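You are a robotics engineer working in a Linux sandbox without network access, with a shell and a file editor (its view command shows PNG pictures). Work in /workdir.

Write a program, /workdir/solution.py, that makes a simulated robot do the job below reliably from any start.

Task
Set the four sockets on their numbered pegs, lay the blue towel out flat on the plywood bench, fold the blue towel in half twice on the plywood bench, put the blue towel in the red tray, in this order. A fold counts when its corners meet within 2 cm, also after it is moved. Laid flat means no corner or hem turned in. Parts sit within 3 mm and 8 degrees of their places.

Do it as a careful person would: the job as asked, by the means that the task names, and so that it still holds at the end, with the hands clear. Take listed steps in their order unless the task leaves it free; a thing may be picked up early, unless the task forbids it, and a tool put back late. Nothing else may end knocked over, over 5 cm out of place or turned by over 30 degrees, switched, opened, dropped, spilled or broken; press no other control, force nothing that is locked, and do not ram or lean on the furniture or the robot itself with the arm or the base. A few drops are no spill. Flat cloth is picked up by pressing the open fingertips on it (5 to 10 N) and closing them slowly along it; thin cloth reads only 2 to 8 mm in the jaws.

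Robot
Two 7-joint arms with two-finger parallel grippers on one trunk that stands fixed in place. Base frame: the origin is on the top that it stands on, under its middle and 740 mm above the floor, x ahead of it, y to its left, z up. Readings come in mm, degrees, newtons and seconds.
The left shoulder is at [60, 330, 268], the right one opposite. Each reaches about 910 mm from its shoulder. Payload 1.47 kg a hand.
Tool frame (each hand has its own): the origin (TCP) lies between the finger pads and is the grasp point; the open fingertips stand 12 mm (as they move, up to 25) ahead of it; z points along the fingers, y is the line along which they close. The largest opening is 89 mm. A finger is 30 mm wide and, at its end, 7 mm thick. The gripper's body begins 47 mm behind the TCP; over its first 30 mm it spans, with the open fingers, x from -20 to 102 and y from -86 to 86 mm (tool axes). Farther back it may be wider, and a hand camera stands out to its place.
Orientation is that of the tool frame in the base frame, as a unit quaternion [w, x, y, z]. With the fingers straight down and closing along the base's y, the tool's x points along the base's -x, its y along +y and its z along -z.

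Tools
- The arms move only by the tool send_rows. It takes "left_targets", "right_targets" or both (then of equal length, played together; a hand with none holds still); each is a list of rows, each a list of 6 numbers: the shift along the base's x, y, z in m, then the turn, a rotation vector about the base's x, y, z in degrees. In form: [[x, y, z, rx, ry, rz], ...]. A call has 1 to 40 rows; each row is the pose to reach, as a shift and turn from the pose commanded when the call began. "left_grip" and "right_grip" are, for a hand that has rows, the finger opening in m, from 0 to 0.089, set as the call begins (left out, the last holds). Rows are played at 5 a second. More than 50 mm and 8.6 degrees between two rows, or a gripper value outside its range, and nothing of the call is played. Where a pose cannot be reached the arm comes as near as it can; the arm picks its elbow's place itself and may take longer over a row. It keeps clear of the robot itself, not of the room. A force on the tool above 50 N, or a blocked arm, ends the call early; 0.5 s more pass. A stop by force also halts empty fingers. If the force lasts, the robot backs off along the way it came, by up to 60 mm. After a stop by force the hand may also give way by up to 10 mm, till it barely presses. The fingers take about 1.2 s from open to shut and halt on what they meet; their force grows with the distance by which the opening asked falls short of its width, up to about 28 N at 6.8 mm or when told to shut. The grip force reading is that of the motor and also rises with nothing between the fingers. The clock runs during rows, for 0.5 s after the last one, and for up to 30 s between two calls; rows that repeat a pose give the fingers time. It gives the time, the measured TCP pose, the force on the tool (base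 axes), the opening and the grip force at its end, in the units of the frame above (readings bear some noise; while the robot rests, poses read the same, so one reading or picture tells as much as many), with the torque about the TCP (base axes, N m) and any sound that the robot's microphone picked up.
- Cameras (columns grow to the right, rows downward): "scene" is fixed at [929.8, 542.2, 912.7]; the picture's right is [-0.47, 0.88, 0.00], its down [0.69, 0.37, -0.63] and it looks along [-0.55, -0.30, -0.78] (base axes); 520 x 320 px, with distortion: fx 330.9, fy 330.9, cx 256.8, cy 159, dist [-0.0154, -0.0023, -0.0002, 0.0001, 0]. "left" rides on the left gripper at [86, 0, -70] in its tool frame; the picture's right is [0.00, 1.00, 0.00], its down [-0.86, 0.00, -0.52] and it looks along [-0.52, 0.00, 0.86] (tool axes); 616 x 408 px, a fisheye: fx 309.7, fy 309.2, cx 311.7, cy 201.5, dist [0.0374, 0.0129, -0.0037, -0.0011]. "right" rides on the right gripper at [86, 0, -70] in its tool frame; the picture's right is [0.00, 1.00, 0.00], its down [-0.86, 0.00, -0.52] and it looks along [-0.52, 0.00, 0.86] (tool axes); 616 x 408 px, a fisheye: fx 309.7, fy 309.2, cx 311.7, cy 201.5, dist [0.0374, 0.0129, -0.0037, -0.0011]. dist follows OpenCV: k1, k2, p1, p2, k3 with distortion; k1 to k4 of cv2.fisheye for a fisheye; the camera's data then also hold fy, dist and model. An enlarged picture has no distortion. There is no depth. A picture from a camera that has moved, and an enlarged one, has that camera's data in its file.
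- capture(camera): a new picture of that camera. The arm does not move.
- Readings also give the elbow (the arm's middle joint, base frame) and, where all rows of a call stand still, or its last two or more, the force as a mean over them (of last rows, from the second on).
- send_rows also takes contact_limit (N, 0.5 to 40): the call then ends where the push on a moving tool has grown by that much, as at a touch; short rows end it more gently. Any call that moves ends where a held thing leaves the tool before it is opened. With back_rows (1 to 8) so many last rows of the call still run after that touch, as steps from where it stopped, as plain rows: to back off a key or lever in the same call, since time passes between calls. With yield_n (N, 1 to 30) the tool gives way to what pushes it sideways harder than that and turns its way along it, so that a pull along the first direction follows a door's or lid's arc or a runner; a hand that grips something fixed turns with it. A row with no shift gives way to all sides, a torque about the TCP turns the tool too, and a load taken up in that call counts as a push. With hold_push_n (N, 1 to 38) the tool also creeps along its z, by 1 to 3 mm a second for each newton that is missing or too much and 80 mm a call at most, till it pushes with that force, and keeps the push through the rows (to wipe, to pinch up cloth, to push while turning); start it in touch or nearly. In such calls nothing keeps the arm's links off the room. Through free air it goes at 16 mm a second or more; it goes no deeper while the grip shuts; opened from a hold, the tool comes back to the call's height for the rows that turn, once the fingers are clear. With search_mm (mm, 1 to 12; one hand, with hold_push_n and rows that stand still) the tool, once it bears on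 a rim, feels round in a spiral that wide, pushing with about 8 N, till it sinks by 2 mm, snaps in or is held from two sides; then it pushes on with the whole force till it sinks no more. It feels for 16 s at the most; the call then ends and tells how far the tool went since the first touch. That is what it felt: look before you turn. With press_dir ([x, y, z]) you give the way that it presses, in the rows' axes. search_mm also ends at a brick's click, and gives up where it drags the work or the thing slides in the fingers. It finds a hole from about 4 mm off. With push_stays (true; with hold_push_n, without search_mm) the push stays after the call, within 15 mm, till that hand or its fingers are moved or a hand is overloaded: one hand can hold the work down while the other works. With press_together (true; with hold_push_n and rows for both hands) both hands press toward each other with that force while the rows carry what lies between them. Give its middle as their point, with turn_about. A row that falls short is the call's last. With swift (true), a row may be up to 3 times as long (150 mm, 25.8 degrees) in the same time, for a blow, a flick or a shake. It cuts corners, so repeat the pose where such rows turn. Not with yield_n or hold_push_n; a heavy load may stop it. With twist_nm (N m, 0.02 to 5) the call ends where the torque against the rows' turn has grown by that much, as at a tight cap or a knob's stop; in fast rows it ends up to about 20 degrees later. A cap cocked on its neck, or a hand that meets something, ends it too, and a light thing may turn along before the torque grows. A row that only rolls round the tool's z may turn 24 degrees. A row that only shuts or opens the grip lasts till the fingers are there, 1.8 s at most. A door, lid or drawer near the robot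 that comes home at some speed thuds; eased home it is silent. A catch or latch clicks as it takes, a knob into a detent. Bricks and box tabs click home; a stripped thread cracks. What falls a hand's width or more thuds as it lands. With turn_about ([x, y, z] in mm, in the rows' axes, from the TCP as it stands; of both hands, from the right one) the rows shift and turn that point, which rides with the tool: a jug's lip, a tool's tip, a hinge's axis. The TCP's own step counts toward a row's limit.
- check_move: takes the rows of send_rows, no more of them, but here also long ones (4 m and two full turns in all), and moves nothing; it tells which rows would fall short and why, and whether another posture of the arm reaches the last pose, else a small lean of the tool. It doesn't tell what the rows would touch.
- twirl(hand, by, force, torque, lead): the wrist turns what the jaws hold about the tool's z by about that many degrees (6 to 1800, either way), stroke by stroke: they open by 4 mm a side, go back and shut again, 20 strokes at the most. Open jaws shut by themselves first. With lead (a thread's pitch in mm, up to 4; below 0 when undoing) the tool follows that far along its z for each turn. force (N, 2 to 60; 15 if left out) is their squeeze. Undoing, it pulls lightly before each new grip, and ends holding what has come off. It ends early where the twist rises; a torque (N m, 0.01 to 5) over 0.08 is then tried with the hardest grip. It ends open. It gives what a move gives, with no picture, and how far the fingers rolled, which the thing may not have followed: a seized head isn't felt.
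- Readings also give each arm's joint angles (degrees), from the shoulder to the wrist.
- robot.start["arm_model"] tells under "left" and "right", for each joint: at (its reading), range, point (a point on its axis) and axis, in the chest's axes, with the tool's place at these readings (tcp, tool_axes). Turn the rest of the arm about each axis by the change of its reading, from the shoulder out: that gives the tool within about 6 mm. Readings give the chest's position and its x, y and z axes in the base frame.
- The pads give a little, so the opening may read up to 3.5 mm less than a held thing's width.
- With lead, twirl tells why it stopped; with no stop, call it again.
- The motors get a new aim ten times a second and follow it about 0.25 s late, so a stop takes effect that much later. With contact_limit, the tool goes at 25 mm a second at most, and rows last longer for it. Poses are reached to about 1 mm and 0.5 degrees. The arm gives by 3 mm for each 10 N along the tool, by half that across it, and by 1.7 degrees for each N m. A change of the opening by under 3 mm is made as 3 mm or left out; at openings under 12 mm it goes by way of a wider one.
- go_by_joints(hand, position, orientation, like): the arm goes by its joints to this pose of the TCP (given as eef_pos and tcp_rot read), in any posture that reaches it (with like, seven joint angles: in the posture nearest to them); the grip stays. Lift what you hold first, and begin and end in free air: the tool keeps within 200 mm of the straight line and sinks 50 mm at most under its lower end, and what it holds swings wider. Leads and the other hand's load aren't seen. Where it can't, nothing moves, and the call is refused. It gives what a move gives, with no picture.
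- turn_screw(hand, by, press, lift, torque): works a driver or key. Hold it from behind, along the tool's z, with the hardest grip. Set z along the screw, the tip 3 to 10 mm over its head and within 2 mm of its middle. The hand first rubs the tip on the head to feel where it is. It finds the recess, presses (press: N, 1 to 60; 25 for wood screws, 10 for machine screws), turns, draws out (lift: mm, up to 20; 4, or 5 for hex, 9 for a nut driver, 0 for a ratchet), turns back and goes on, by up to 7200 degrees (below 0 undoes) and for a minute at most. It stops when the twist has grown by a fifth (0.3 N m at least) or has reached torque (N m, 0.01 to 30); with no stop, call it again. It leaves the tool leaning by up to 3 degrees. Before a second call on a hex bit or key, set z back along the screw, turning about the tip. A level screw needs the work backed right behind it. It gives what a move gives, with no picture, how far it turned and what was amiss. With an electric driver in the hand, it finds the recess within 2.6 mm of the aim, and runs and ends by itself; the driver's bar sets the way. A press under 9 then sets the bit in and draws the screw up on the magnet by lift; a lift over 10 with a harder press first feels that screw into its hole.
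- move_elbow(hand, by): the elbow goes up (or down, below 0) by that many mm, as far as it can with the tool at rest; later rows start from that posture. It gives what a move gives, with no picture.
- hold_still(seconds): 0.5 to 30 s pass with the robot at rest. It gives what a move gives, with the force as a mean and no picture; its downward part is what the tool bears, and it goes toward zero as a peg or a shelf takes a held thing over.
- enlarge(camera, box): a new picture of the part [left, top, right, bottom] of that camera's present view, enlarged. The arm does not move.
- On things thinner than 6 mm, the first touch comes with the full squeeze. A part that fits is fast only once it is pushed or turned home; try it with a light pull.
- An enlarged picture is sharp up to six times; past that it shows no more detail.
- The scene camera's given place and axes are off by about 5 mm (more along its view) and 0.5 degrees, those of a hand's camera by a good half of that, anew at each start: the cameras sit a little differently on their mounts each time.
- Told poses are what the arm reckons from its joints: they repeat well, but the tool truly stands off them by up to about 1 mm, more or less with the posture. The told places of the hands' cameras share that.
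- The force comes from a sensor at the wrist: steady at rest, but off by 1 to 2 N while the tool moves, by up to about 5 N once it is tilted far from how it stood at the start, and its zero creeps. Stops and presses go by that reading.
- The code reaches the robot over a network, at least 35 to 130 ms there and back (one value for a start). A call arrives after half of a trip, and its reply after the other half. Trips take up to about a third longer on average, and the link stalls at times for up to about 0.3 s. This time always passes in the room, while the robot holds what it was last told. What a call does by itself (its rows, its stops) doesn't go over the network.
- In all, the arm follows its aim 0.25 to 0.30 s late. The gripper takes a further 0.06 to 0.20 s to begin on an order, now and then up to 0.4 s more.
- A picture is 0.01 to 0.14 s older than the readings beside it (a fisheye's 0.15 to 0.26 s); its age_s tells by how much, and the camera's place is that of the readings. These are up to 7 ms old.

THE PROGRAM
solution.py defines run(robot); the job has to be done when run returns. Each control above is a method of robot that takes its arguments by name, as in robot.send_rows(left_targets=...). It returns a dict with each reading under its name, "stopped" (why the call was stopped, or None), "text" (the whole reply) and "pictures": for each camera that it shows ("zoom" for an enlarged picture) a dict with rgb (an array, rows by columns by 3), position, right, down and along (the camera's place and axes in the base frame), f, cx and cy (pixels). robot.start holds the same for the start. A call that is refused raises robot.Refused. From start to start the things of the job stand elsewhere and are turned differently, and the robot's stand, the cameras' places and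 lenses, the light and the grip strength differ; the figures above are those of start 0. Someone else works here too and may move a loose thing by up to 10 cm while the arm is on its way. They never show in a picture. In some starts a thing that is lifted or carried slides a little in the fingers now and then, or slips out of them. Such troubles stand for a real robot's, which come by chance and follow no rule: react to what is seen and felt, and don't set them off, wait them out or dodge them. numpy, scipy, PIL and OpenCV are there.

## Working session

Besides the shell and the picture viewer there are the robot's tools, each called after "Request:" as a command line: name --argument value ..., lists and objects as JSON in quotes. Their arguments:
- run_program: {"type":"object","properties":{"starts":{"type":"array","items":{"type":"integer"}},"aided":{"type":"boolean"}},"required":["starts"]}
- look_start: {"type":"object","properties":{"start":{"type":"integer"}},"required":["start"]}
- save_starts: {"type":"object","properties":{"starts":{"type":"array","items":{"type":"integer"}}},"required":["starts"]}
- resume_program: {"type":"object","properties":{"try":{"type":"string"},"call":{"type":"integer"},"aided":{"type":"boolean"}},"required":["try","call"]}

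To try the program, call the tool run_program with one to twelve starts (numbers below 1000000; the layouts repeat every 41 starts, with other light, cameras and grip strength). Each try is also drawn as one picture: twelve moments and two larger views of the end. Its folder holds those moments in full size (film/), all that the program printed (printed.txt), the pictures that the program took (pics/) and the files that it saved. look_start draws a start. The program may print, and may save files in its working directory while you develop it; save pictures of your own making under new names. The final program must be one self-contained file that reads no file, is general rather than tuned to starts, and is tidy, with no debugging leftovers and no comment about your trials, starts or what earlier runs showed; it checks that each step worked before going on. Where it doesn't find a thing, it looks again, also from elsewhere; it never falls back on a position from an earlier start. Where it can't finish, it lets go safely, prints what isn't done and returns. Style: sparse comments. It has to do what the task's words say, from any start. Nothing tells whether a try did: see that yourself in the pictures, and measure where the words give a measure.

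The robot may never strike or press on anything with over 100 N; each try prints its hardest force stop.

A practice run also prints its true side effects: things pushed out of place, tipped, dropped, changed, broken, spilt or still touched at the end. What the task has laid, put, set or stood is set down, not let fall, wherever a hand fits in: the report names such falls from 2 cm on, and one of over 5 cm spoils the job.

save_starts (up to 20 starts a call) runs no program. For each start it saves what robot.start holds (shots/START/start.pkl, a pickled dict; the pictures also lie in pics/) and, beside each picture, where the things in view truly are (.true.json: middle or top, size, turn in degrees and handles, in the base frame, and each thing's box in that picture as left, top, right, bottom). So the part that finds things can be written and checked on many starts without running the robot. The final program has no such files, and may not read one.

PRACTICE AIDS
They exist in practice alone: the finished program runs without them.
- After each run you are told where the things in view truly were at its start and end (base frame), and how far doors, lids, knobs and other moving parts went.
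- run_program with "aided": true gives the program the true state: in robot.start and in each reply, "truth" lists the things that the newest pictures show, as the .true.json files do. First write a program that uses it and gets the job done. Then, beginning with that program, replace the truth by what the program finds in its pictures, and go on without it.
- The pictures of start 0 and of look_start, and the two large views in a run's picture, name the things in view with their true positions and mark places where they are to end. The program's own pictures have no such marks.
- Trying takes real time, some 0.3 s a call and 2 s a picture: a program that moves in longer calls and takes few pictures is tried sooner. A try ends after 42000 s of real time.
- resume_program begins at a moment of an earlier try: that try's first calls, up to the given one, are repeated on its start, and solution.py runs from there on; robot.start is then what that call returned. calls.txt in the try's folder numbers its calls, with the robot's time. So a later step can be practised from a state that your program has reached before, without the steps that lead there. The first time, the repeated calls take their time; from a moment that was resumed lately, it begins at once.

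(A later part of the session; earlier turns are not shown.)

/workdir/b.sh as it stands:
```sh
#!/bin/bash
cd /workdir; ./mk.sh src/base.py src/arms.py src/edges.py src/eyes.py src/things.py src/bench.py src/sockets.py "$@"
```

```bash
cd /workdir && cat src/sockets.py | sed -n 50,402p
```

```text
        return [self.eyes.develop(hand, shot) for hand in HANDS for shot in shots[hand]]


class SocketSetter:
    def __init__(self, worker):
        self.worker, self.arms, self.eyes, self.bench = worker, worker.arms, worker.eyes, worker.bench
        self.seated = set()
        self.busy = None
        self.spoilt, self.blind, self.missing = [], [], []

    def set_all(self):
        bench = self.bench
        pictures = self.worker.survey(VIEWS)
        bench.rail = Rail.spot(pictures)
        if bench.rail is None:
            pictures += self.worker.survey(MORE_VIEWS)
            bench.rail = Rail.spot(pictures)
        if bench.rail is None:
            raise Trouble("the pegs were not found")
        bench.draw(pictures)
        self.pictures = pictures
        for k in range(4):
            for xy in bench.candidates(pictures, k)[:1]:
                bench.sockets[k] = Socket(k, at(xy, 0))
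        self.measure_rail()
        order = sorted(range(4), key=lambda k: -dist(bench.sockets[k].foot[:2], bench.rail.middle) if k in bench.sockets else 0)
        for k in 12 * order:
            if k not in self.seated and self.missing.count(k) < 2:
                try:
                    self.step(k)
                except Trouble:
                    if self.busy:
                        self.worker.park(self.busy)
                    self.busy = None
        if len(self.seated) < 4:
            raise Trouble("not on its peg: socket " + ", ".join(str(SIZES[k]) for k in range(4) if k not in self.seated))

    def step(self, k):
        """Finds the socket and brings it one move nearer to its peg."""
        socket = self.locate(k)
        if socket is None:
            self.missing.append(k)
            return
        self.bench.sockets[k] = socket
        if self.sits(socket):
            self.seated.add(k)
            return
        by_tilt = (self.onto_peg, self.passing_on), (self.standing_up, self.rolling_out), (self.laying_down, self.passing_on)
        for moves in by_tilt[round(socket.tilt / 90)]:
            plan = self.choose(socket, moves(socket))
            if plan:
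                self.transfer(socket, *plan, to_peg=moves == self.onto_peg)
                return
        raise Trouble("no way to take the socket")

    def sits(self, socket):
        return (dist(socket.foot[:2], self.bench.rail.peg(socket.k)) < 3.5 and socket.tilt < 5
                and abs(socket.foot[2] - RAIL_TOP) < 2.5)

    def use(self, hand):
        self.worker.park(other(hand))
        if self.arms.astray(hand):
            self.worker.park(hand)
        self.busy = hand

    def switching(self, hand):
        return 0.8 if self.busy == other(hand) else 0.0

    def look_from(self, xy, z, then=None, opening=OPEN):
        """Brings a hand over xy, best one that also reaches the next place."""
        arms, options = self.arms, []
        for hand in HANDS:
            onward = 0 if then is None else min(
                [9.0] + [arms.strain(hand, pitched(then, 48, arms.azimuth(hand, then), p)) for p in PITCHES])
            own = []
            for turn, pitch, back in itertools.product(range(-120, 121, 30), PITCHES[:4], (0, 40)):
                yaw = arms.azimuth(hand, xy) + turn
                p = pitched(xy + back * toward(yaw), z, yaw, pitch)
                cost = min(arms.strain(hand, pitched(xy, GRIP_Z, yaw, pitch)), 20) + arms.strain(hand, p) / 4
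                if cost < math.inf:
                    cost += onward + self.switching(hand) + self.crowding(p, opening) + back / 20
                    cost += 4 * self.bench.lookup(self.bench.cloth, xy + np.outer([20, 30, 40], toward(yaw))).mean()
                    cost += 8 * sum(dist(xy, old) < 30 and abs(wrap(yaw - was)) < 50 for old, was in self.blind)
                    own.append((cost + abs(yaw - arms.aim[hand][3]) / 400, hand, p))
            options += cheapest(own, 6)
        for _ in range(2 if options else 0):
            for _, hand, p in cheapest(options):
                self.use(hand)
                way = arms.way(hand, p, self.hop(hand, p))
                if arms.possible({hand: way}) and not arms.attempt({hand: way}, grips={hand: opening}):
                    return hand
            self.worker.park(hand)
        return None

    def measure_rail(self):
        bench = self.bench
        for k in (1.5, 0.5, 2.5):
            hand = self.look_from(bench.rail.peg(k), 190)
            if hand:
                picture = self.eyes.zoom(hand, at(bench.rail.middle, RAIL_TOP), 115)
                guess = Rail.spot([picture]) or bench.rail
                rail, matched = guess.refined(picture, range(4), (5, 3, 1.5, 0.8), (9, 9, 5, 1))
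                if matched >= 4:
                    bench.rail = rail
                    return

    def locate(self, k):
        bench = self.bench
        last = bench.sockets[k].middle[:2] if k in bench.sockets else None

        def places():
            if last is not None:
                yield last
                hand = self.look_from(last, 280)
                if hand:
                    yield from bench.candidates([self.eyes.look(hand)], k)[:2]
            for views in (VIEWS[1:], MORE_VIEWS):
                self.busy = None
                yield from bench.candidates(self.worker.survey(views), k)[:3]

        for xy in places():
            for _ in range(3):
                hand = self.look_from(xy, 115, bench.rail.peg(k), 2 * RADII[k] + 14)
                if not hand:
                    break
                picture = self.eyes.zoom(hand, at(xy, 15), 48)
                socket, peg = Socket.find(picture, k, xy), min(map(bench.rail.peg, range(4)), key=lambda peg: dist(peg, xy))
                if socket is None and dist(peg, xy) < 22:
                    socket = Socket.jammed(picture, k, peg)
                if socket is None:
                    self.blind.append((xy, self.arms.aim[hand][3]))
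                    if picture.sample(Grid(xy, 14, 2).points(), woody(picture).astype(np.float32)).mean() > 0.8:
                        break
                elif dist(socket.middle[:2], xy) < 22:
                    return socket
                else:
                    xy = socket.middle[:2]
        return None

    def crowding(self, p, opening, without=None):
        """A cost for coming near things; without bound where the hand would touch them, or has failed again and again."""
        points = p[:3] + tool_rot(p).apply(hand_points(opening))
        if (points[:, 2] - self.bench.height(points[:, :2], without, cloth=0)).min() < 1.5:
            return math.inf
        if sum(dist(p, old) < 7 for old in self.spoilt[-12:]) > 2:
            return math.inf
        snug = (points[:, 2] < self.bench.height(points[:, :2], without, 9) + 8).mean()
        on_cloth = (points[:, 2] < 55 * self.bench.lookup(self.bench.cloth, points)).any()
        return 15 * snug + 3 * on_cloth + sum(max(0, 25 - dist(p, old)) / 3 for old in self.spoilt)

    def yaws(self, hand, xy, yaw, period):
        easy = self.arms.easy_yaw(hand, xy, yaw, period)
        return [easy + n * period for n in range(-int(150 / period + 0.5), int(150 / period + 0.5) + 1)]

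    def onto_peg(self, socket):
        rail = self.bench.rail
        peg = rail.peg(socket.k)
        for hand, pitch in itertools.product(HANDS, PITCHES):
            z = GRIP_Z + abs(pitch) / 12
            for yaw in self.yaws(hand, socket.foot, socket.yaw(), 15):
                ends = self.yaws(hand, peg, yaw + rail.yaw - socket.yaw(), 90)
                yield (hand, pitched(socket.foot + 28 * socket.axis, socket.foot[2] + z, yaw, pitch), 2 * socket.radius, 14,
                       [pitched(peg, RAIL_TOP + z, end, pitch) for end in ends])

    def passing_on(self, socket):
        """To a place that the other hand reaches as well."""
        places = self.bench.clearing(socket.k, np.array([300.0, 0.0]))
        for hand, pitch in itertools.product(HANDS, PITCHES + (-40, 28)):
            z = GRIP_Z + abs(pitch) / 12
            for yaw, spare in itertools.product(self.yaws(hand, socket.foot, 0, 15), (14, 6)):
                yield (hand, pitched(socket.foot, socket.middle[2] - LENGTH / 2 + z, yaw, pitch), 2 * socket.radius, spare,
                       [pitched(xy, z, self.arms.azimuth(hand, xy), pitch) for xy in places[:3]])

    def standing_up(self, socket):
        """Taken aslant by its sides and swung through a quarter turn."""
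        floor = max(0, socket.middle[2] - socket.radius)
        for hand, (turn, pitch, after) in itertools.product(HANDS, ((0, -30, 60), (180, 60, -30))):
            afar = self.arms.shoulder[hand][:2] + 470 * self.arms.outward(hand, socket.middle)
            places = self.bench.clearing(socket.k, socket.middle[:2])[:3] + self.bench.clearing(socket.k, afar)[:4]
            z = floor + skimming(pitch)
            yaw = self.arms.easy_yaw(hand, socket.middle, heading(socket.axis) + turn)
            grasp = pitched(socket.foot + 33 * socket.axis, z, yaw, pitch)
            ends = [pitched(xy + math.copysign(z - socket.middle[2], turn - 1) * toward(end), 33, end, after)
                    for xy in places for end in self.yaws(hand, xy, 0, 45)]
            yield hand, grasp, 2 * socket.radius, 14, ends

    def laying_down(self, socket):
        """The reverse of standing up, for a socket that is upside down."""
        places = self.bench.clearing(socket.k, socket.middle[:2])[:2] + self.bench.clearing(socket.k, np.array([350.0, 0.0]))[:3]
        for hand, (pitch, after) in itertools.product(HANDS, ((60, -30), (-30, 60))):
            aside = math.copysign(skimming(after) - socket.radius, -pitch)
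            ends = [pitched(xy, skimming(after), end, after) for xy in places for end in self.yaws(hand, xy, 0, 45)]
            for yaw in self.yaws(hand, socket.middle, 0, 20):
                grasp = pitched(socket.middle[:2] + aside * toward(yaw), socket.middle[2] + 14, yaw, pitch)
                yield hand, grasp, 2 * socket.radius, 14, ends

    def rolling_out(self, socket):
        """Taken from above by its sides or its ends and laid where it can be stood up."""
        places = self.bench.clearing(socket.k, socket.middle[:2] + [40, 0])
        floor = max(0, socket.middle[2] - socket.radius)
        for hand, turn, pitch in itertools.product(HANDS, (0, 90, 180, 270), (0, -15)):
            yaw = self.arms.easy_yaw(hand, socket.middle, heading(socket.axis) + turn)
            for shift, spare in itertools.product((0, -7, 7, -13, 13) + (() if turn % 180 else (-21, 21)), (12, 6)):
                xy = socket.middle[:2] + (shift - 24 * math.sin(math.radians(pitch))) * toward(yaw)
                z = 27.5 + abs(pitch) / 5
                ends = [pitched(p, z, self.arms.easy_yaw(hand, p, self.arms.azimuth(hand, p) + turn + a), pitch)
                        for p in places[:4] if dist(p, xy) > 30 for a in (-60, 0, 60)]
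                yield hand, pitched(xy, floor + z, yaw, pitch), LENGTH if turn % 180 else 2 * socket.radius, spare, ends

    def carry_way(self, socket, hand, grasp, end, width, over):
        """From the grasp to just over the end, no higher than it takes to clear what stands between."""
        arms, rot = self.arms, tool_rot(grasp)
        skin = [socket.foot + d * socket.axis + socket.rot.apply(at(socket.radius * toward(a), 0))
                for a in range(0, 360, 30) for d in (0, LENGTH / 2, LENGTH)]
        points = np.r_[hand_points(width), rot.inv().apply(skin - grasp[:3])]
        level = arms.way(hand, end, 999, grasp)[:-1]
        path = level[:1]
        for a, b in zip(level, level[1:]):
            legs = math.ceil(max(dist(a[:2], b[:2]) / 30, (abs(b[3] - a[3]) + dist(a[4:], b[4:])) / 8.3, 1))
            path += list(np.linspace(a, b, 3 * legs + 1)[1:])
        heights = []
        for p in path:
            spots, margin = tool_rot(p).apply(points), min(8, 2 + min(dist(p[:2], q[:2]) for q in (grasp, end)) / 3)
            heights.append(10 + (self.bench.height(p[:2] + spots[:, :2], socket.k, margin) - spots[:, 2]).max())
        heights = ndimage.maximum_filter1d(heights, 7)[::3]
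        heights[0], heights[-1] = max(heights[0], grasp[2] + 8), max(heights[-1], end[2] + over)
        heights = np.minimum(np.maximum.accumulate(heights), np.maximum.accumulate(heights[::-1])[::-1])
        return [raised(p, z - p[2]) for p, z in zip(path[::3], heights)] + [raised(end, over)]

    def choose(self, socket, moves):
        arms, options, known = self.arms, [], {}

        def cost(hand, p, opening):
            key = (hand, opening, *np.round(p, 1))
            if key not in known:
                known[key] = arms.strain(hand, p)
                if known[key] < math.inf:
                    known[key] += self.crowding(p, opening, socket.k)
            return known[key]

        for hand, grasp, width, spare, ends in moves:
            first = cost(hand, grasp, width + spare) + self.switching(hand) + abs(grasp[3] - arms.aim[hand][3]) / 400
            first += 6 / spare + dist(grasp[:2], socket.middle[:2]) / 20
            for end in ends if first < math.inf else ():
                total = first + cost(hand, end, width + 8) + abs(end[3] - grasp[3]) / 300 + dist(end[:2], grasp[:2]) / 400
                options.append((total, hand, grasp, width, spare, end))
        refused = set()
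        for _, hand, grasp, width, spare, end in cheapest(options):
            keys = (hand, *np.round(grasp)), (hand, *np.round(end))
            if len(refused) > 24:
                break
            if refused.isdisjoint(keys):
                self.use(hand)
                way = arms.way(hand, grasp, self.hop(hand, grasp)) + [raised(grasp, z) for z in (6, 12, 20)]
                if not arms.possible({hand: way}):
                    refused.add(keys[0])
                elif not arms.possible({hand: way + self.carry_way(socket, hand, grasp, end, width, 20) + [end]}):
                    refused.add(keys[1])
                else:
                    return hand, grasp, width, spare, end
        return None

    def hop(self, hand, goal):
        return 115 if dist(self.arms.aim[hand][:2], goal[:2]) < 60 else TRAVEL

    def transfer(self, socket, hand, grasp, width, spare, end, to_peg):
        arms, k = self.arms, socket.k
        peg = self.bench.rail.peg(k)
        self.spoilt.append(grasp)
        arms.move(hand, *arms.way(hand, raised(grasp, 30), self.hop(hand, grasp)), grip=width + spare)
        if not arms.attempt({hand: [grasp]}, contact_limit=8) or arms.pos(hand)[2] < grasp[2] + 3:
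            arms.grip(hand, 0)
        if abs(arms.width(hand) - width) < 3:
            grasp = arms.aim[hand]
            try:
                arms.follow({hand: self.carry_way(socket, hand, grasp, end, width, 40 if to_peg else 8)}, speed=75)
                if to_peg:
                    self.insert(self.moved(socket, grasp, arms.aim[hand]), hand)
                else:
                    self.set_down(hand, end)
            except Trouble:
                if arms.width(hand) > width - 4:
                    self.put_back(self.moved(socket, grasp, arms.aim[hand]), hand, grasp, width)
            socket = self.moved(socket, grasp, arms.aim[hand])
            self.bench.sockets[k] = socket if arms.width(hand) > width - 4 else Socket(k, at(socket.middle, 0))
        arms.grip(hand, max(arms.width(hand), width) + 8)
        arms.withdraw(hand, 115)
        if to_peg and dist(socket.foot[:2], peg) < 8:
            picture = self.eyes.zoom(hand, at(peg, 30), 40)
            seen, mark = Socket(k, at(peg, RAIL_TOP)).fitted(picture, (2.5, 1.2, 0.6), (3, 3, 2), (2, 2, 0.01))
            if mark > 0.55 and self.sits(seen):
                self.bench.sockets[k] = seen
                self.seated.add(k)

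    def moved(self, socket, old, new):
        return socket.carried(tool_rot(new) * tool_rot(old).inv(), old[:3], new[:3])

    def set_down(self, hand, end):
        self.arms.attempt({hand: [raised(end, -4)]}, contact_limit=3)

    def put_back(self, socket, hand, place, width):
        arms = self.arms
        if dist(arms.aim[hand][:2], place[:2]) > 5:
            arms.attempt({hand: self.carry_way(socket, hand, arms.aim[hand], place, width, 25)}, speed=75)
        self.set_down(hand, arms.here(hand, z=place[2]))

    def held(self, socket, hand, picture):
        """Its pose in the fingers, where it may have slid or tipped."""
        tcp, jaws = self.arms.pos(hand), self.arms.rot(hand).apply([0, 1, 0])

        def clamped(s):
            turn = Rotation.align_vectors([s.axis - (s.axis @ jaws) * jaws], [s.axis])[0]
            return s.carried(turn, s.foot, s.foot - ((s.foot - tcp) @ jaws) * jaws)

        best, mark = clamped(socket).refined(picture, (1.5, 0.8, 0.5), (0.8, 0.8, 0.5), (0.7, 0.7, 0.01))
        patches = [m[2] for m in marks(picture, socket.k, socket.foot[2] + 10) if dist(m[0], socket.foot[:2]) < 55]
        for tip, drop in itertools.product((0, -10, 10, -22, 22, -35, 35), (0, 6, 12, 18)) if patches and mark < 0.5 else ():
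            guess = socket.carried(Rotation.from_rotvec(tip * jaws, degrees=True), socket.middle, socket.middle - drop * UP)
            guess = clamped(guess.band_match(picture, max(patches, key=len))[0])
            guess, score = guess.refined(picture, (3, 1.5, 0.8, 0.5), (4, 4, 4), (5, 5, 0.01))
            if score > mark + 0.03:
                best, mark = guess, score
            if mark > 0.85:
                break
        if mark < 0.45:
            raise Trouble("the socket is not seen in the fingers")
        return best

    def insert(self, socket, hand):
        arms, bench, k = self.arms, self.bench, socket.k
        over = arms.aim[hand]
        for _ in range(2):
            picture = self.eyes.zoom(hand, (socket.middle + at(bench.rail.peg(k), RAIL_TOP)) / 2, 55)
            socket = self.held(socket, hand, picture)
            bare = [j for j in range(4) if j not in self.seated]
            rail, matched = bench.rail.refined(picture, bare, (2.5, 1.2, 0.6), (3, 3, 0.4, 0.7))
            if matched:
                bench.rail = rail
            upright = Rotation.align_vectors([UP], [socket.axis])[0]
            spin = wrap(bench.rail.yaw - heading((upright * socket.rot).apply([1, 0, 0])), 90)
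            turn = Rotation.from_euler("z", spin, degrees=True) * upright
            now = arms.aim[hand]
            home = at(bench.rail.peg(k), RAIL_TOP + bench.rail.lift) + turn.apply(now[:3] - socket.foot)
            home = pose_of(home, turn * tool_rot(now), now[3])
            arms.move(hand, raised(home, 36), raised(home, 18), speed=80)
            arms.attempt({hand: [raised(home, -4)]}, contact_limit=12)
            if arms.pos(hand)[2] > home[2] + 2 and arms.width(hand) > 15:
                arms.send({hand: [arms.aim[hand]] * 3}, hold_push_n=14, search_mm=4, press_dir=[0, 0, -1])
            if arms.pos(hand)[2] < home[2] + 2.5 or arms.width(hand) < 15:
                return
            arms.move(hand, arms.here(hand, z=over[2]), over, speed=80)
            socket = self.moved(socket, now, over)
        raise Trouble("the socket does not go on")
```

```bash
cd /workdir && grep -n "choose" runs/132_start129/log.txt | cut -c1-150; awk '/choose.*S0/{f=1} f' runs/132_start129/log.txt | cut -c1-215 | head -34
```

```text
14:[32.1 #8 cpu0.4] choose (S3([ 441.  -166.7   -0.9] tilt 0.2 yaw 26.1), generator) -> (right, [ 441.1 -166.8   37.1   26.1  -21.5  -10.6], 34.79, 14
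26:[57.9 #11 cpu0.4] choose (S1([ 237.5 -214.2    0.1] tilt 0.6 yaw 28.7), generator) -> (right, [ 237.7 -214.2   37.1   13.7  -11.7   -2.8], 24.85, 1
38:[80.0 #14 cpu0.3] choose (S2([ 216.3 -299.6   -0.8] tilt 0.4 yaw 18.8), generator) -> (right, [ 216.4 -299.6   37.2    3.8  -23.9   -1.6], 27.83, 1
50:[102.0 #17 cpu0.4] choose (S0([ 364.8 -335.5    0.1] tilt 0.4 yaw 5.5), generator) -> (right, [ 365.  -335.6   36.1   -9.5    0.    -0. ], 22.86, 1
64:[135.2 #20 cpu0.4] choose (S0([ 362.7 -335.9   -0.1] tilt 0.4 yaw 3.8), generator) -> (right, [ 362.9 -336.    35.9   18.8    0.     0. ], 22.86, 1
[102.0 #17 cpu0.4] choose (S0([ 364.8 -335.5    0.1] tilt 0.4 yaw 5.5), generator) -> (right, [ 365.  -335.6   36.1   -9.5    0.    -0. ], 22.86, 14, [ 367.1 -402.3   48.   -15.2    0.    -0. ])
    {'right': 36.861999999999995}  r t 104.5 [ 366.2 -335.4   65.9] [-10.   0.   0.] F [0.3 0.4 0. ] w 35.7 0.1 q [-17 -13  17 162   8  31   3] ez 565.1
     {'contact_limit': 8} r t 106.4 [ 366.4 -335.6   35.8] [-10.   0.  -0.] F [ 0.2  0.1 -0.1] w 35.7 0.0 q [-18  -6  18 162   5  24   5] ez 564.9
    {'right': 0}  r t 107.8 [ 366.3 -335.7   35.7] [-10.   0.  -0.] F [ 0.2 -0.1  0. ] w 22.9 27.4 q [-18  -6  18 162   5  24   5] ez 564.9
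[111.1 #18 cpu0.1] held (S0([ 366.9 -402.2   52. ] tilt 0.4 yaw -0.2), right, P) -> S0([ 366.4 -402.    51.4] tilt 1.0 yaw -0.2)
[111.1 #18 cpu0.0] refined  -> (Rail([ 289.2 -401.7] 179.8 -0.3), 3)
   HALT stopped in row 1 (right hand): the force on the tool changed by as much as was asked; the commanded pose now lies on the row's line, as far along as t  {'contact_limit': 12} r t 113.8 [ 368.8 -402.2   67.3] 
   HALT stopped in row 3 (right hand): it sank and bears again, or is held from two sides; the commanded pose is now the measured one  {'hold_push_n': 14, 'search_mm': 4, 'press_dir': [0, 0, -1]} r t 121.0 [ 367.2 -
   HALT stopped in row 1 (right hand): the force on the tool changed by as much as was asked; the commanded pose now lies on the row's line, as far along as t  {'contact_limit': 3} r t 130.6 [ 365.3 -335.6   54.6] [
    {'right': 30.9}  r t 131.8 [ 365.4 -335.6   54.5] [-10.  -0.  -0.] F [ 0.2 -0.2  0.2] w 30.9 0.0 q [-16 -11  16 162   6  29   4] ez 565.0
    {'right': 37.0}  r t 134.1 [ 365.4 -335.9  115.1] [-1.  0.  0.] F [ 0.2  0.  -0.3] w 36.8 0.1 q [-13 -22  12 159   7  43  -6] ez 557.9
[134.1 #19 cpu0.2] look_from ([ 365.2 -335.6], 115, [ 367.2 -401.9], 37.00) -> right
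[135.2 #20 cpu0.5] find (0, [ 365.2 -335.6]) -> S0([ 362.7 -335.9   -0.1] tilt 0.4 yaw 3.8)
[135.2 #20 cpu0.7] locate (0) -> S0([ 362.7 -335.9   -0.1] tilt 0.4 yaw 3.8)
[135.2 #20 cpu0.4] choose (S0([ 362.7 -335.9   -0.1] tilt 0.4 yaw 3.8), generator) -> (right, [ 362.9 -336.    35.9   18.8    0.     0. ], 22.86, 14, [ 367.2 -401.9   48.    14.8    0.     0. ])
    {'right': 36.861999999999995}  r t 138.3 [ 362.8 -335.7   65.8] [19.  0.  0.] F [0.2 0.2 0. ] w 36.8 0.1 q [-10 -14   9 162   4  31 -23] ez 564.9
     {'contact_limit': 8} r t 140.2 [ 363.2 -335.7   35.7] [19.  0.  0.] F [0.1 0.1 0.2] w 36.8 0.1 q [-10  -7  10 163   3  24 -22] ez 565.0
    {'right': 0}  r t 141.6 [ 362.7 -335.7   36.2] [19.  0.  0.] F [0. 0. 0.] w 22.9 28.6 q [-10  -7  10 163   3  24 -22] ez 565.0
    {'right': 30.862}  r t 149.8 [ 367.4 -402.1   88.1] [15.  0.  0.] F [0.  0.1 0. ] w 30.9 0.0 q [-16 -15   2 159   1  36 -29] ez 564.0
    {'right': 37.0}  r t 153.6 [ 366.6 -402.4  115.3] [-13.   0.   0.] F [0.  0.1 0.1] w 36.8 0.2 q [-20 -20   7 157   3  42  -3] ez 561.0
[153.6 #22 cpu0.1] look_from ([ 367.2 -401.9], 115, [ 367.2 -401.9], 37.00) -> right
[154.7 #23 cpu1.3] find (0, [ 367.2 -401.9]) -> None
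    {'right': 37.0}  r t 160.2 [ 366.7 -402.4  114.9] [47.  0.  0.] F [ 0.   0.1 -0.4] w 36.8 0.0 q [-10 -20  -4 157  -2  42 -59] ez 561.0
[160.2 #23 cpu0.2] look_from ([ 367.2 -401.9], 115, [ 367.2 -401.9], 37.00) -> right
[161.3 #24 cpu1.3] find (0, [ 367.2 -401.9]) -> None
    {'right': 37.0}  r t 168.2 [ 367.1 -402.3  115.2] [-73.   0.   0.] F [0.  0.1 0.1] w 36.8 0.1 q [-30 -21  18 157   9  43  53] ez 560.0
[168.2 #24 cpu0.2] look_from ([ 367.2 -401.9], 115, [ 367.2 -401.9], 37.00) -> right
[169.3 #25 cpu0.9] find (0, [ 367.2 -401.9]) -> None
    {'right': 89.0}  r t 174.0 [ 366.9 -402.   280.4] [-133.   16.   18.] F [ 0.  -0.3 -0.2] w 88.8 0.2 q [-39 -40   8 146  30  72  91] ez 525.3
[174.0 #25 cpu0.1] look_from ([ 367.2 -401.9], 280) -> right
    {'left': 89.0, 'right': 89.0}  l t 179.3 [480.3 219.6 360.2] [ 0. 12. -3.] F [ 0.2 -0.3  0.2] w 88.8 0.0 q [-10 -20  21 117   8  70   8] ez 561.2
    {'left': 89.0, 'right': 89.0}  r t 179.3 [ 480.1 -219.7  360.4] [ 0. 12.  3.] F [ 0.   0.1 -0.2] w 88.8 0.0 q [ -7 -19  18 117   7  69   9] ez 561.0
    {'left': 89.0, 'right': 89.0}  l t 183.5 [329.2 259.7 400.1] [90. 12. -3.] F [ 0.1 -0.1 -0.2] w 88.8 0.0 q [-29 -53  21 129  22  91  79] ez 482.0
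    {'left': 89.0, 'right': 89.0}  r t 183.5 [ 330.  -259.6  399.7] [-90.  12.   3.] F [ 0.2  0.  -0.8] w 88.8 0.0 q [-25 -52  20 129  20  90  81] ez 487.0
```

```bash
cd /workdir && ls && wc -l src/*.py && cat t.sh mk.sh ed.py
```

```text
__pycache__
b.sh
cn.py
ed.py
exp
last.sh
lg.sh
lib.py
log.txt
looks.py
mk.sh
old
pics
runs
shots
show.sh
sim
solution.py
src
src_bak123
src_bak132
start0
sum.py
t.sh
t_col.py
t_fing.py
t_fk.py
t_geo.py
t_lay.py
t_rail.py
t_sock.py
t_x.py
tmp
tools.py
v.sh
z.sh
   268 src/arms.py
   172 src/base.py
    93 src/bench.py
   242 src/cloth.py
    89 src/dbg.py
    63 src/dbg2.py
    38 src/edges.py
    84 src/eyes.py
   356 src/folder.py
    13 src/main.py
   402 src/sockets.py
   272 src/things.py
   655 src/towel.py
  2747 total
#!/bin/bash
cd /workdir; ./b.sh src/cloth.py src/towel.py src/folder.py src/dbg.py src/dbg2.py "$@"
cd /workdir/tmp && python3 -c "import sys; sys.path.insert(0, '/workdir'); import solution" && echo built
#!/bin/bash
# usage: mk.sh file...  (concatenate into solution.py)
cd /workdir
: > solution.py
for f in "$@"; do cat $f >> solution.py; printf '\n\n' >> solution.py; done
python3 -m py_compile solution.py
T, F, C = "src/towel.py", "src/folder.py", "src/cloth.py"
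def sub(path, old, new, n=1):
    s = open(path).read()
    assert s.count(old) >= 1, (path, old[:60])
    open(path, "w").write(s.replace(old, new, n))
def cut(path, start, end, new=""):
    s = open(path).read(); i = s.index(start); j = s.index(end, i + 1) if end else len(s)
    open(path, "w").write(s[:i] + new + s[j:])
```

```bash
cd /workdir && cat src/sockets.py
```

```text
TRAVEL = 170.0
GRIP_Z = 36.0
PITCHES = (0, -12, -24, -34, 14)
# Where a hand stands (x, y, z, yaw) to see the bench; the right hand's is the mirror image.
VIEWS = ((330, 520, 400, -90), (480, 220, 360, 0), (330, 260, 400, 90))
MORE_VIEWS = ((420, 200, 260, -70), (300, 150, 230, 0), (520, 330, 300, 50), (240, 570, 260, 90))


def skimming(pitch):
    """The height at which pitched fingers just clear the bench."""
    return 3 + 24 * math.cos(math.radians(pitch)) + 15 * abs(math.sin(math.radians(pitch)))


class Worker:
    def __init__(self, robot):
        self.arms = Arms(robot)
        self.eyes = Eyes(self.arms)
        self.bench = Bench()

    def side(self, hand):
        return 1 if hand == "left" else -1

    def park(self, hand):
        """Out of the way, in a plain posture."""
        arms, side = self.arms, self.side(hand)
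        rest = pose((200, 620 * side), 300, 60 * side)
        if dist(arms.aim[hand], rest) > 5 and not arms.astray(hand):
            arms.withdraw(hand, 110)
            arms.attempt({hand: arms.way(hand, rest, TRAVEL)})
        if dist(arms.aim[hand], rest) > 5 or arms.astray(hand):
            arms.unwind(hand, rest, [-64, -32, 0, 134, 0, 78, 0])
        if dist(arms.aim[hand], rest) > 5:
            arms.unwind(hand, pose(arms.shoulder[hand][:2] + [330, 0], 320, 0), [0, -10, 0, 120, 0, 60, 0])
            arms.attempt({hand: arms.way(hand, rest, TRAVEL)})

    def survey(self, views):
        arms, shots = self.arms, {h: [] for h in HANDS}
        for x, y, z, yaw in views:
            ways = {}
            for hand in HANDS:
                xy = (x, y * self.side(hand))
                goal = pose(xy, z, yaw * self.side(hand), 12 * arms.outward(hand, xy))
                ways[hand] = [arms.here(hand, z=max(arms.aim[hand][2], 230)), goal]
            arms.attempt(ways, grips={h: OPEN for h in HANDS})
            for hand in HANDS:
                shots[hand].append(self.eyes.take(hand))
        for hand in HANDS:
            if hand not in self.eyes.error:
                self.eyes.learn(hand, shots[hand])
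        return [self.eyes.develop(hand, shot) for hand in HANDS for shot in shots[hand]]


class SocketSetter:
    def __init__(self, worker):
        self.worker, self.arms, self.eyes, self.bench = worker, worker.arms, worker.eyes, worker.bench
        self.seated = set()
        self.busy = None
        self.spoilt, self.blind, self.missing = [], [], []

    def set_all(self):
        bench = self.bench
        pictures = self.worker.survey(VIEWS)
        bench.rail = Rail.spot(pictures)
        if bench.rail is None:
            pictures += self.worker.survey(MORE_VIEWS)
            bench.rail = Rail.spot(pictures)
        if bench.rail is None:
            raise Trouble("the pegs were not found")
        bench.draw(pictures)
        self.pictures = pictures
        for k in range(4):
            for xy in bench.candidates(pictures, k)[:1]:
                bench.sockets[k] = Socket(k, at(xy, 0))
        self.measure_rail()
        order = sorted(range(4), key=lambda k: -dist(bench.sockets[k].foot[:2], bench.rail.middle) if k in bench.sockets else 0)
        for k in 12 * order:
            if k not in self.seated and self.missing.count(k) < 2:
                try:
                    self.step(k)
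                except Trouble:
                    if self.busy:
                        self.worker.park(self.busy)
                    self.busy = None
        if len(self.seated) < 4:
            raise Trouble("not on its peg: socket " + ", ".join(str(SIZES[k]) for k in range(4) if k not in self.seated))

    def step(self, k):
        """Finds the socket and brings it one move nearer to its peg."""
        socket = self.locate(k)
        if socket is None:
            self.missing.append(k)
            return
        self.bench.sockets[k] = socket
        if self.sits(socket):
            self.seated.add(k)
            return
        by_tilt = (self.onto_peg, self.passing_on), (self.standing_up, self.rolling_out), (self.laying_down, self.passing_on)
        for moves in by_tilt[round(socket.tilt / 90)]:
            plan = self.choose(socket, moves(socket))
            if plan:
                self.transfer(socket, *plan, to_peg=moves == self.onto_peg)
                return
        raise Trouble("no way to take the socket")

    def sits(self, socket):
        return (dist(socket.foot[:2], self.bench.rail.peg(socket.k)) < 3.5 and socket.tilt < 5
                and abs(socket.foot[2] - RAIL_TOP) < 2.5)

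    def use(self, hand):
        self.worker.park(other(hand))
        if self.arms.astray(hand):
            self.worker.park(hand)
        self.busy = hand

    def switching(self, hand):
        return 0.8 if self.busy == other(hand) else 0.0

    def look_from(self, xy, z, then=None, opening=OPEN):
        """Brings a hand over xy, best one that also reaches the next place."""
        arms, options = self.arms, []
        for hand in HANDS:
            onward = 0 if then is None else min(
                [9.0] + [arms.strain(hand, pitched(then, 48, arms.azimuth(hand, then), p)) for p in PITCHES])
            own = []
            for turn, pitch, back in itertools.product(range(-120, 121, 30), PITCHES[:4], (0, 40)):
                yaw = arms.azimuth(hand, xy) + turn
                p = pitched(xy + back * toward(yaw), z, yaw, pitch)
                cost = min(arms.strain(hand, pitched(xy, GRIP_Z, yaw, pitch)), 20) + arms.strain(hand, p) / 4
                if cost < math.inf:
                    cost += onward + self.switching(hand) + self.crowding(p, opening) + back / 20
                    cost += 4 * self.bench.lookup(self.bench.cloth, xy + np.outer([20, 30, 40], toward(yaw))).mean()
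                    cost += 8 * sum(dist(xy, old) < 30 and abs(wrap(yaw - was)) < 50 for old, was in self.blind)
                    own.append((cost + abs(yaw - arms.aim[hand][3]) / 400, hand, p))
            options += cheapest(own, 6)
        for _ in range(2 if options else 0):
            for _, hand, p in cheapest(options):
                self.use(hand)
                way = arms.way(hand, p, self.hop(hand, p))
                if arms.possible({hand: way}) and not arms.attempt({hand: way}, grips={hand: opening}):
                    return hand
            self.worker.park(hand)
        return None

    def measure_rail(self):
        bench = self.bench
        for k in (1.5, 0.5, 2.5):
            hand = self.look_from(bench.rail.peg(k), 190)
            if hand:
                picture = self.eyes.zoom(hand, at(bench.rail.middle, RAIL_TOP), 115)
                guess = Rail.spot([picture]) or bench.rail
                rail, matched = guess.refined(picture, range(4), (5, 3, 1.5, 0.8), (9, 9, 5, 1))
                if matched >= 4:
                    bench.rail = rail
                    return

    def locate(self, k):
        bench = self.bench
        last = bench.sockets[k].middle[:2] if k in bench.sockets else None

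        def places():
            if last is not None:
                yield last
                hand = self.look_from(last, 280)
                if hand:
                    yield from bench.candidates([self.eyes.look(hand)], k)[:2]
            for views in (VIEWS[1:], MORE_VIEWS):
                self.busy = None
                yield from bench.candidates(self.worker.survey(views), k)[:3]

        for xy in places():
            for _ in range(3):
                hand = self.look_from(xy, 115, bench.rail.peg(k), 2 * RADII[k] + 14)
                if not hand:
                    break
                picture = self.eyes.zoom(hand, at(xy, 15), 48)
                socket, peg = Socket.find(picture, k, xy), min(map(bench.rail.peg, range(4)), key=lambda peg: dist(peg, xy))
                if socket is None and dist(peg, xy) < 22:
                    socket = Socket.jammed(picture, k, peg)
                if socket is None:
                    self.blind.append((xy, self.arms.aim[hand][3]))
                    if picture.sample(Grid(xy, 14, 2).points(), woody(picture).astype(np.float32)).mean() > 0.8:
                        break
                elif dist(socket.middle[:2], xy) < 22:
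                    return socket
                else:
                    xy = socket.middle[:2]
        return None

    def crowding(self, p, opening, without=None):
        """A cost for coming near things; without bound where the hand would touch them, or has failed again and again."""
        points = p[:3] + tool_rot(p).apply(hand_points(opening))
        if (points[:, 2] - self.bench.height(points[:, :2], without, cloth=0)).min() < 1.5:
            return math.inf
        if sum(dist(p, old) < 7 for old in self.spoilt[-12:]) > 2:
            return math.inf
        snug = (points[:, 2] < self.bench.height(points[:, :2], without, 9) + 8).mean()
        on_cloth = (points[:, 2] < 55 * self.bench.lookup(self.bench.cloth, points)).any()
        return 15 * snug + 3 * on_cloth + sum(max(0, 25 - dist(p, old)) / 3 for old in self.spoilt)

    def yaws(self, hand, xy, yaw, period):
        easy = self.arms.easy_yaw(hand, xy, yaw, period)
        return [easy + n * period for n in range(-int(150 / period + 0.5), int(150 / period + 0.5) + 1)]

    def onto_peg(self, socket):
        rail = self.bench.rail
        peg = rail.peg(socket.k)
        for hand, pitch in itertools.product(HANDS, PITCHES):
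            z = GRIP_Z + abs(pitch) / 12
            for yaw in self.yaws(hand, socket.foot, socket.yaw(), 15):
                ends = self.yaws(hand, peg, yaw + rail.yaw - socket.yaw(), 90)
                yield (hand, pitched(socket.foot + 28 * socket.axis, socket.foot[2] + z, yaw, pitch), 2 * socket.radius, 14,
                       [pitched(peg, RAIL_TOP + z, end, pitch) for end in ends])

    def passing_on(self, socket):
        """To a place that the other hand reaches as well."""
        places = self.bench.clearing(socket.k, np.array([300.0, 0.0]))
        for hand, pitch in itertools.product(HANDS, PITCHES + (-40, 28)):
            z = GRIP_Z + abs(pitch) / 12
            for yaw, spare in itertools.product(self.yaws(hand, socket.foot, 0, 15), (14, 6)):
                yield (hand, pitched(socket.foot, socket.middle[2] - LENGTH / 2 + z, yaw, pitch), 2 * socket.radius, spare,
                       [pitched(xy, z, self.arms.azimuth(hand, xy), pitch) for xy in places[:3]])

    def standing_up(self, socket):
        """Taken aslant by its sides and swung through a quarter turn."""
        floor = max(0, socket.middle[2] - socket.radius)
        for hand, (turn, pitch, after) in itertools.product(HANDS, ((0, -30, 60), (180, 60, -30))):
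            afar = self.arms.shoulder[hand][:2] + 470 * self.arms.outward(hand, socket.middle)
            places = self.bench.clearing(socket.k, socket.middle[:2])[:3] + self.bench.clearing(socket.k, afar)[:4]
            z = floor + skimming(pitch)
            yaw = self.arms.easy_yaw(hand, socket.middle, heading(socket.axis) + turn)
            grasp = pitched(socket.foot + 33 * socket.axis, z, yaw, pitch)
            ends = [pitched(xy + math.copysign(z - socket.middle[2], turn - 1) * toward(end), 33, end, after)
                    for xy in places for end in self.yaws(hand, xy, 0, 45)]
            yield hand, grasp, 2 * socket.radius, 14, ends

    def laying_down(self, socket):
        """The reverse of standing up, for a socket that is upside down."""
        places = self.bench.clearing(socket.k, socket.middle[:2])[:2] + self.bench.clearing(socket.k, np.array([350.0, 0.0]))[:3]
        for hand, (pitch, after) in itertools.product(HANDS, ((60, -30), (-30, 60))):
            aside = math.copysign(skimming(after) - socket.radius, -pitch)
            ends = [pitched(xy, skimming(after), end, after) for xy in places for end in self.yaws(hand, xy, 0, 45)]
            for yaw in self.yaws(hand, socket.middle, 0, 20):
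                grasp = pitched(socket.middle[:2] + aside * toward(yaw), socket.middle[2] + 14, yaw, pitch)
                yield hand, grasp, 2 * socket.radius, 14, ends

    def rolling_out(self, socket):
        """Taken from above by its sides or its ends and laid where it can be stood up."""
        places = self.bench.clearing(socket.k, socket.middle[:2] + [40, 0])
        floor = max(0, socket.middle[2] - socket.radius)
        for hand, turn, pitch in itertools.product(HANDS, (0, 90, 180, 270), (0, -15)):
            yaw = self.arms.easy_yaw(hand, socket.middle, heading(socket.axis) + turn)
            for shift, spare in itertools.product((0, -7, 7, -13, 13) + (() if turn % 180 else (-21, 21)), (12, 6)):
                xy = socket.middle[:2] + (shift - 24 * math.sin(math.radians(pitch))) * toward(yaw)
                z = 27.5 + abs(pitch) / 5
                ends = [pitched(p, z, self.arms.easy_yaw(hand, p, self.arms.azimuth(hand, p) + turn + a), pitch)
                        for p in places[:4] if dist(p, xy) > 30 for a in (-60, 0, 60)]
                yield hand, pitched(xy, floor + z, yaw, pitch), LENGTH if turn % 180 else 2 * socket.radius, spare, ends

    def carry_way(self, socket, hand, grasp, end, width, over):
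        """From the grasp to just over the end, no higher than it takes to clear what stands between."""
        arms, rot = self.arms, tool_rot(grasp)
        skin = [socket.foot + d * socket.axis + socket.rot.apply(at(socket.radius * toward(a), 0))
                for a in range(0, 360, 30) for d in (0, LENGTH / 2, LENGTH)]
        points = np.r_[hand_points(width), rot.inv().apply(skin - grasp[:3])]
        level = arms.way(hand, end, 999, grasp)[:-1]
        path = level[:1]
        for a, b in zip(level, level[1:]):
            legs = math.ceil(max(dist(a[:2], b[:2]) / 30, (abs(b[3] - a[3]) + dist(a[4:], b[4:])) / 8.3, 1))
            path += list(np.linspace(a, b, 3 * legs + 1)[1:])
        heights = []
        for p in path:
            spots, margin = tool_rot(p).apply(points), min(8, 2 + min(dist(p[:2], q[:2]) for q in (grasp, end)) / 3)
            heights.append(10 + (self.bench.height(p[:2] + spots[:, :2], socket.k, margin) - spots[:, 2]).max())
        heights = ndimage.maximum_filter1d(heights, 7)[::3]
        heights[0], heights[-1] = max(heights[0], grasp[2] + 8), max(heights[-1], end[2] + over)
        heights = np.minimum(np.maximum.accumulate(heights), np.maximum.accumulate(heights[::-1])[::-1])
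        return [raised(p, z - p[2]) for p, z in zip(path[::3], heights)] + [raised(end, over)]

    def choose(self, socket, moves):
        arms, options, known = self.arms, [], {}

        def cost(hand, p, opening):
            key = (hand, opening, *np.round(p, 1))
            if key not in known:
                known[key] = arms.strain(hand, p)
                if known[key] < math.inf:
                    known[key] += self.crowding(p, opening, socket.k)
            return known[key]

        for hand, grasp, width, spare, ends in moves:
            first = cost(hand, grasp, width + spare) + self.switching(hand) + abs(grasp[3] - arms.aim[hand][3]) / 400
            first += 6 / spare + dist(grasp[:2], socket.middle[:2]) / 20
            for end in ends if first < math.inf else ():
                total = first + cost(hand, end, width + 8) + abs(end[3] - grasp[3]) / 300 + dist(end[:2], grasp[:2]) / 400
                options.append((total, hand, grasp, width, spare, end))
        refused = set()
        for _, hand, grasp, width, spare, end in cheapest(options):
            keys = (hand, *np.round(grasp)), (hand, *np.round(end))
            if len(refused) > 24:
                break
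            if refused.isdisjoint(keys):
                self.use(hand)
                way = arms.way(hand, grasp, self.hop(hand, grasp)) + [raised(grasp, z) for z in (6, 12, 20)]
                if not arms.possible({hand: way}):
                    refused.add(keys[0])
                elif not arms.possible({hand: way + self.carry_way(socket, hand, grasp, end, width, 20) + [end]}):
                    refused.add(keys[1])
                else:
                    return hand, grasp, width, spare, end
        return None

    def hop(self, hand, goal):
        return 115 if dist(self.arms.aim[hand][:2], goal[:2]) < 60 else TRAVEL

    def transfer(self, socket, hand, grasp, width, spare, end, to_peg):
        arms, k = self.arms, socket.k
        peg = self.bench.rail.peg(k)
        self.spoilt.append(grasp)
        arms.move(hand, *arms.way(hand, raised(grasp, 30), self.hop(hand, grasp)), grip=width + spare)
        if not arms.attempt({hand: [grasp]}, contact_limit=8) or arms.pos(hand)[2] < grasp[2] + 3:
            arms.grip(hand, 0)
        if abs(arms.width(hand) - width) < 3:
            grasp = arms.aim[hand]
            try:
                arms.follow({hand: self.carry_way(socket, hand, grasp, end, width, 40 if to_peg else 8)}, speed=75)
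                if to_peg:
                    self.insert(self.moved(socket, grasp, arms.aim[hand]), hand)
                else:
                    self.set_down(hand, end)
            except Trouble:
                if arms.width(hand) > width - 4:
                    self.put_back(self.moved(socket, grasp, arms.aim[hand]), hand, grasp, width)
            socket = self.moved(socket, grasp, arms.aim[hand])
            self.bench.sockets[k] = socket if arms.width(hand) > width - 4 else Socket(k, at(socket.middle, 0))
        arms.grip(hand, max(arms.width(hand), width) + 8)
        arms.withdraw(hand, 115)
        if to_peg and dist(socket.foot[:2], peg) < 8:
            picture = self.eyes.zoom(hand, at(peg, 30), 40)
            seen, mark = Socket(k, at(peg, RAIL_TOP)).fitted(picture, (2.5, 1.2, 0.6), (3, 3, 2), (2, 2, 0.01))
            if mark > 0.55 and self.sits(seen):
                self.bench.sockets[k] = seen
                self.seated.add(k)

    def moved(self, socket, old, new):
        return socket.carried(tool_rot(new) * tool_rot(old).inv(), old[:3], new[:3])

    def set_down(self, hand, end):
        self.arms.attempt({hand: [raised(end, -4)]}, contact_limit=3)

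    def put_back(self, socket, hand, place, width):
        arms = self.arms
        if dist(arms.aim[hand][:2], place[:2]) > 5:
            arms.attempt({hand: self.carry_way(socket, hand, arms.aim[hand], place, width, 25)}, speed=75)
        self.set_down(hand, arms.here(hand, z=place[2]))

    def held(self, socket, hand, picture):
        """Its pose in the fingers, where it may have slid or tipped."""
        tcp, jaws = self.arms.pos(hand), self.arms.rot(hand).apply([0, 1, 0])

        def clamped(s):
            turn = Rotation.align_vectors([s.axis - (s.axis @ jaws) * jaws], [s.axis])[0]
            return s.carried(turn, s.foot, s.foot - ((s.foot - tcp) @ jaws) * jaws)

        best, mark = clamped(socket).refined(picture, (1.5, 0.8, 0.5), (0.8, 0.8, 0.5), (0.7, 0.7, 0.01))
        patches = [m[2] for m in marks(picture, socket.k, socket.foot[2] + 10) if dist(m[0], socket.foot[:2]) < 55]
        for tip, drop in itertools.product((0, -10, 10, -22, 22, -35, 35), (0, 6, 12, 18)) if patches and mark < 0.5 else ():
            guess = socket.carried(Rotation.from_rotvec(tip * jaws, degrees=True), socket.middle, socket.middle - drop * UP)
            guess = clamped(guess.band_match(picture, max(patches, key=len))[0])
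            guess, score = guess.refined(picture, (3, 1.5, 0.8, 0.5), (4, 4, 4), (5, 5, 0.01))
            if score > mark + 0.03:
                best, mark = guess, score
            if mark > 0.85:
                break
        if mark < 0.45:
            raise Trouble("the socket is not seen in the fingers")
        return best

    def insert(self, socket, hand):
        arms, bench, k = self.arms, self.bench, socket.k
        over = arms.aim[hand]
        for _ in range(2):
            picture = self.eyes.zoom(hand, (socket.middle + at(bench.rail.peg(k), RAIL_TOP)) / 2, 55)
            socket = self.held(socket, hand, picture)
            bare = [j for j in range(4) if j not in self.seated]
            rail, matched = bench.rail.refined(picture, bare, (2.5, 1.2, 0.6), (3, 3, 0.4, 0.7))
            if matched:
                bench.rail = rail
            upright = Rotation.align_vectors([UP], [socket.axis])[0]
            spin = wrap(bench.rail.yaw - heading((upright * socket.rot).apply([1, 0, 0])), 90)
            turn = Rotation.from_euler("z", spin, degrees=True) * upright
            now = arms.aim[hand]
            home = at(bench.rail.peg(k), RAIL_TOP + bench.rail.lift) + turn.apply(now[:3] - socket.foot)
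            home = pose_of(home, turn * tool_rot(now), now[3])
            arms.move(hand, raised(home, 36), raised(home, 18), speed=80)
            arms.attempt({hand: [raised(home, -4)]}, contact_limit=12)
            if arms.pos(hand)[2] > home[2] + 2 and arms.width(hand) > 15:
                arms.send({hand: [arms.aim[hand]] * 3}, hold_push_n=14, search_mm=4, press_dir=[0, 0, -1])
            if arms.pos(hand)[2] < home[2] + 2.5 or arms.width(hand) < 15:
                return
            arms.move(hand, arms.here(hand, z=over[2]), over, speed=80)
            socket = self.moved(socket, now, over)
        raise Trouble("the socket does not go on")
```

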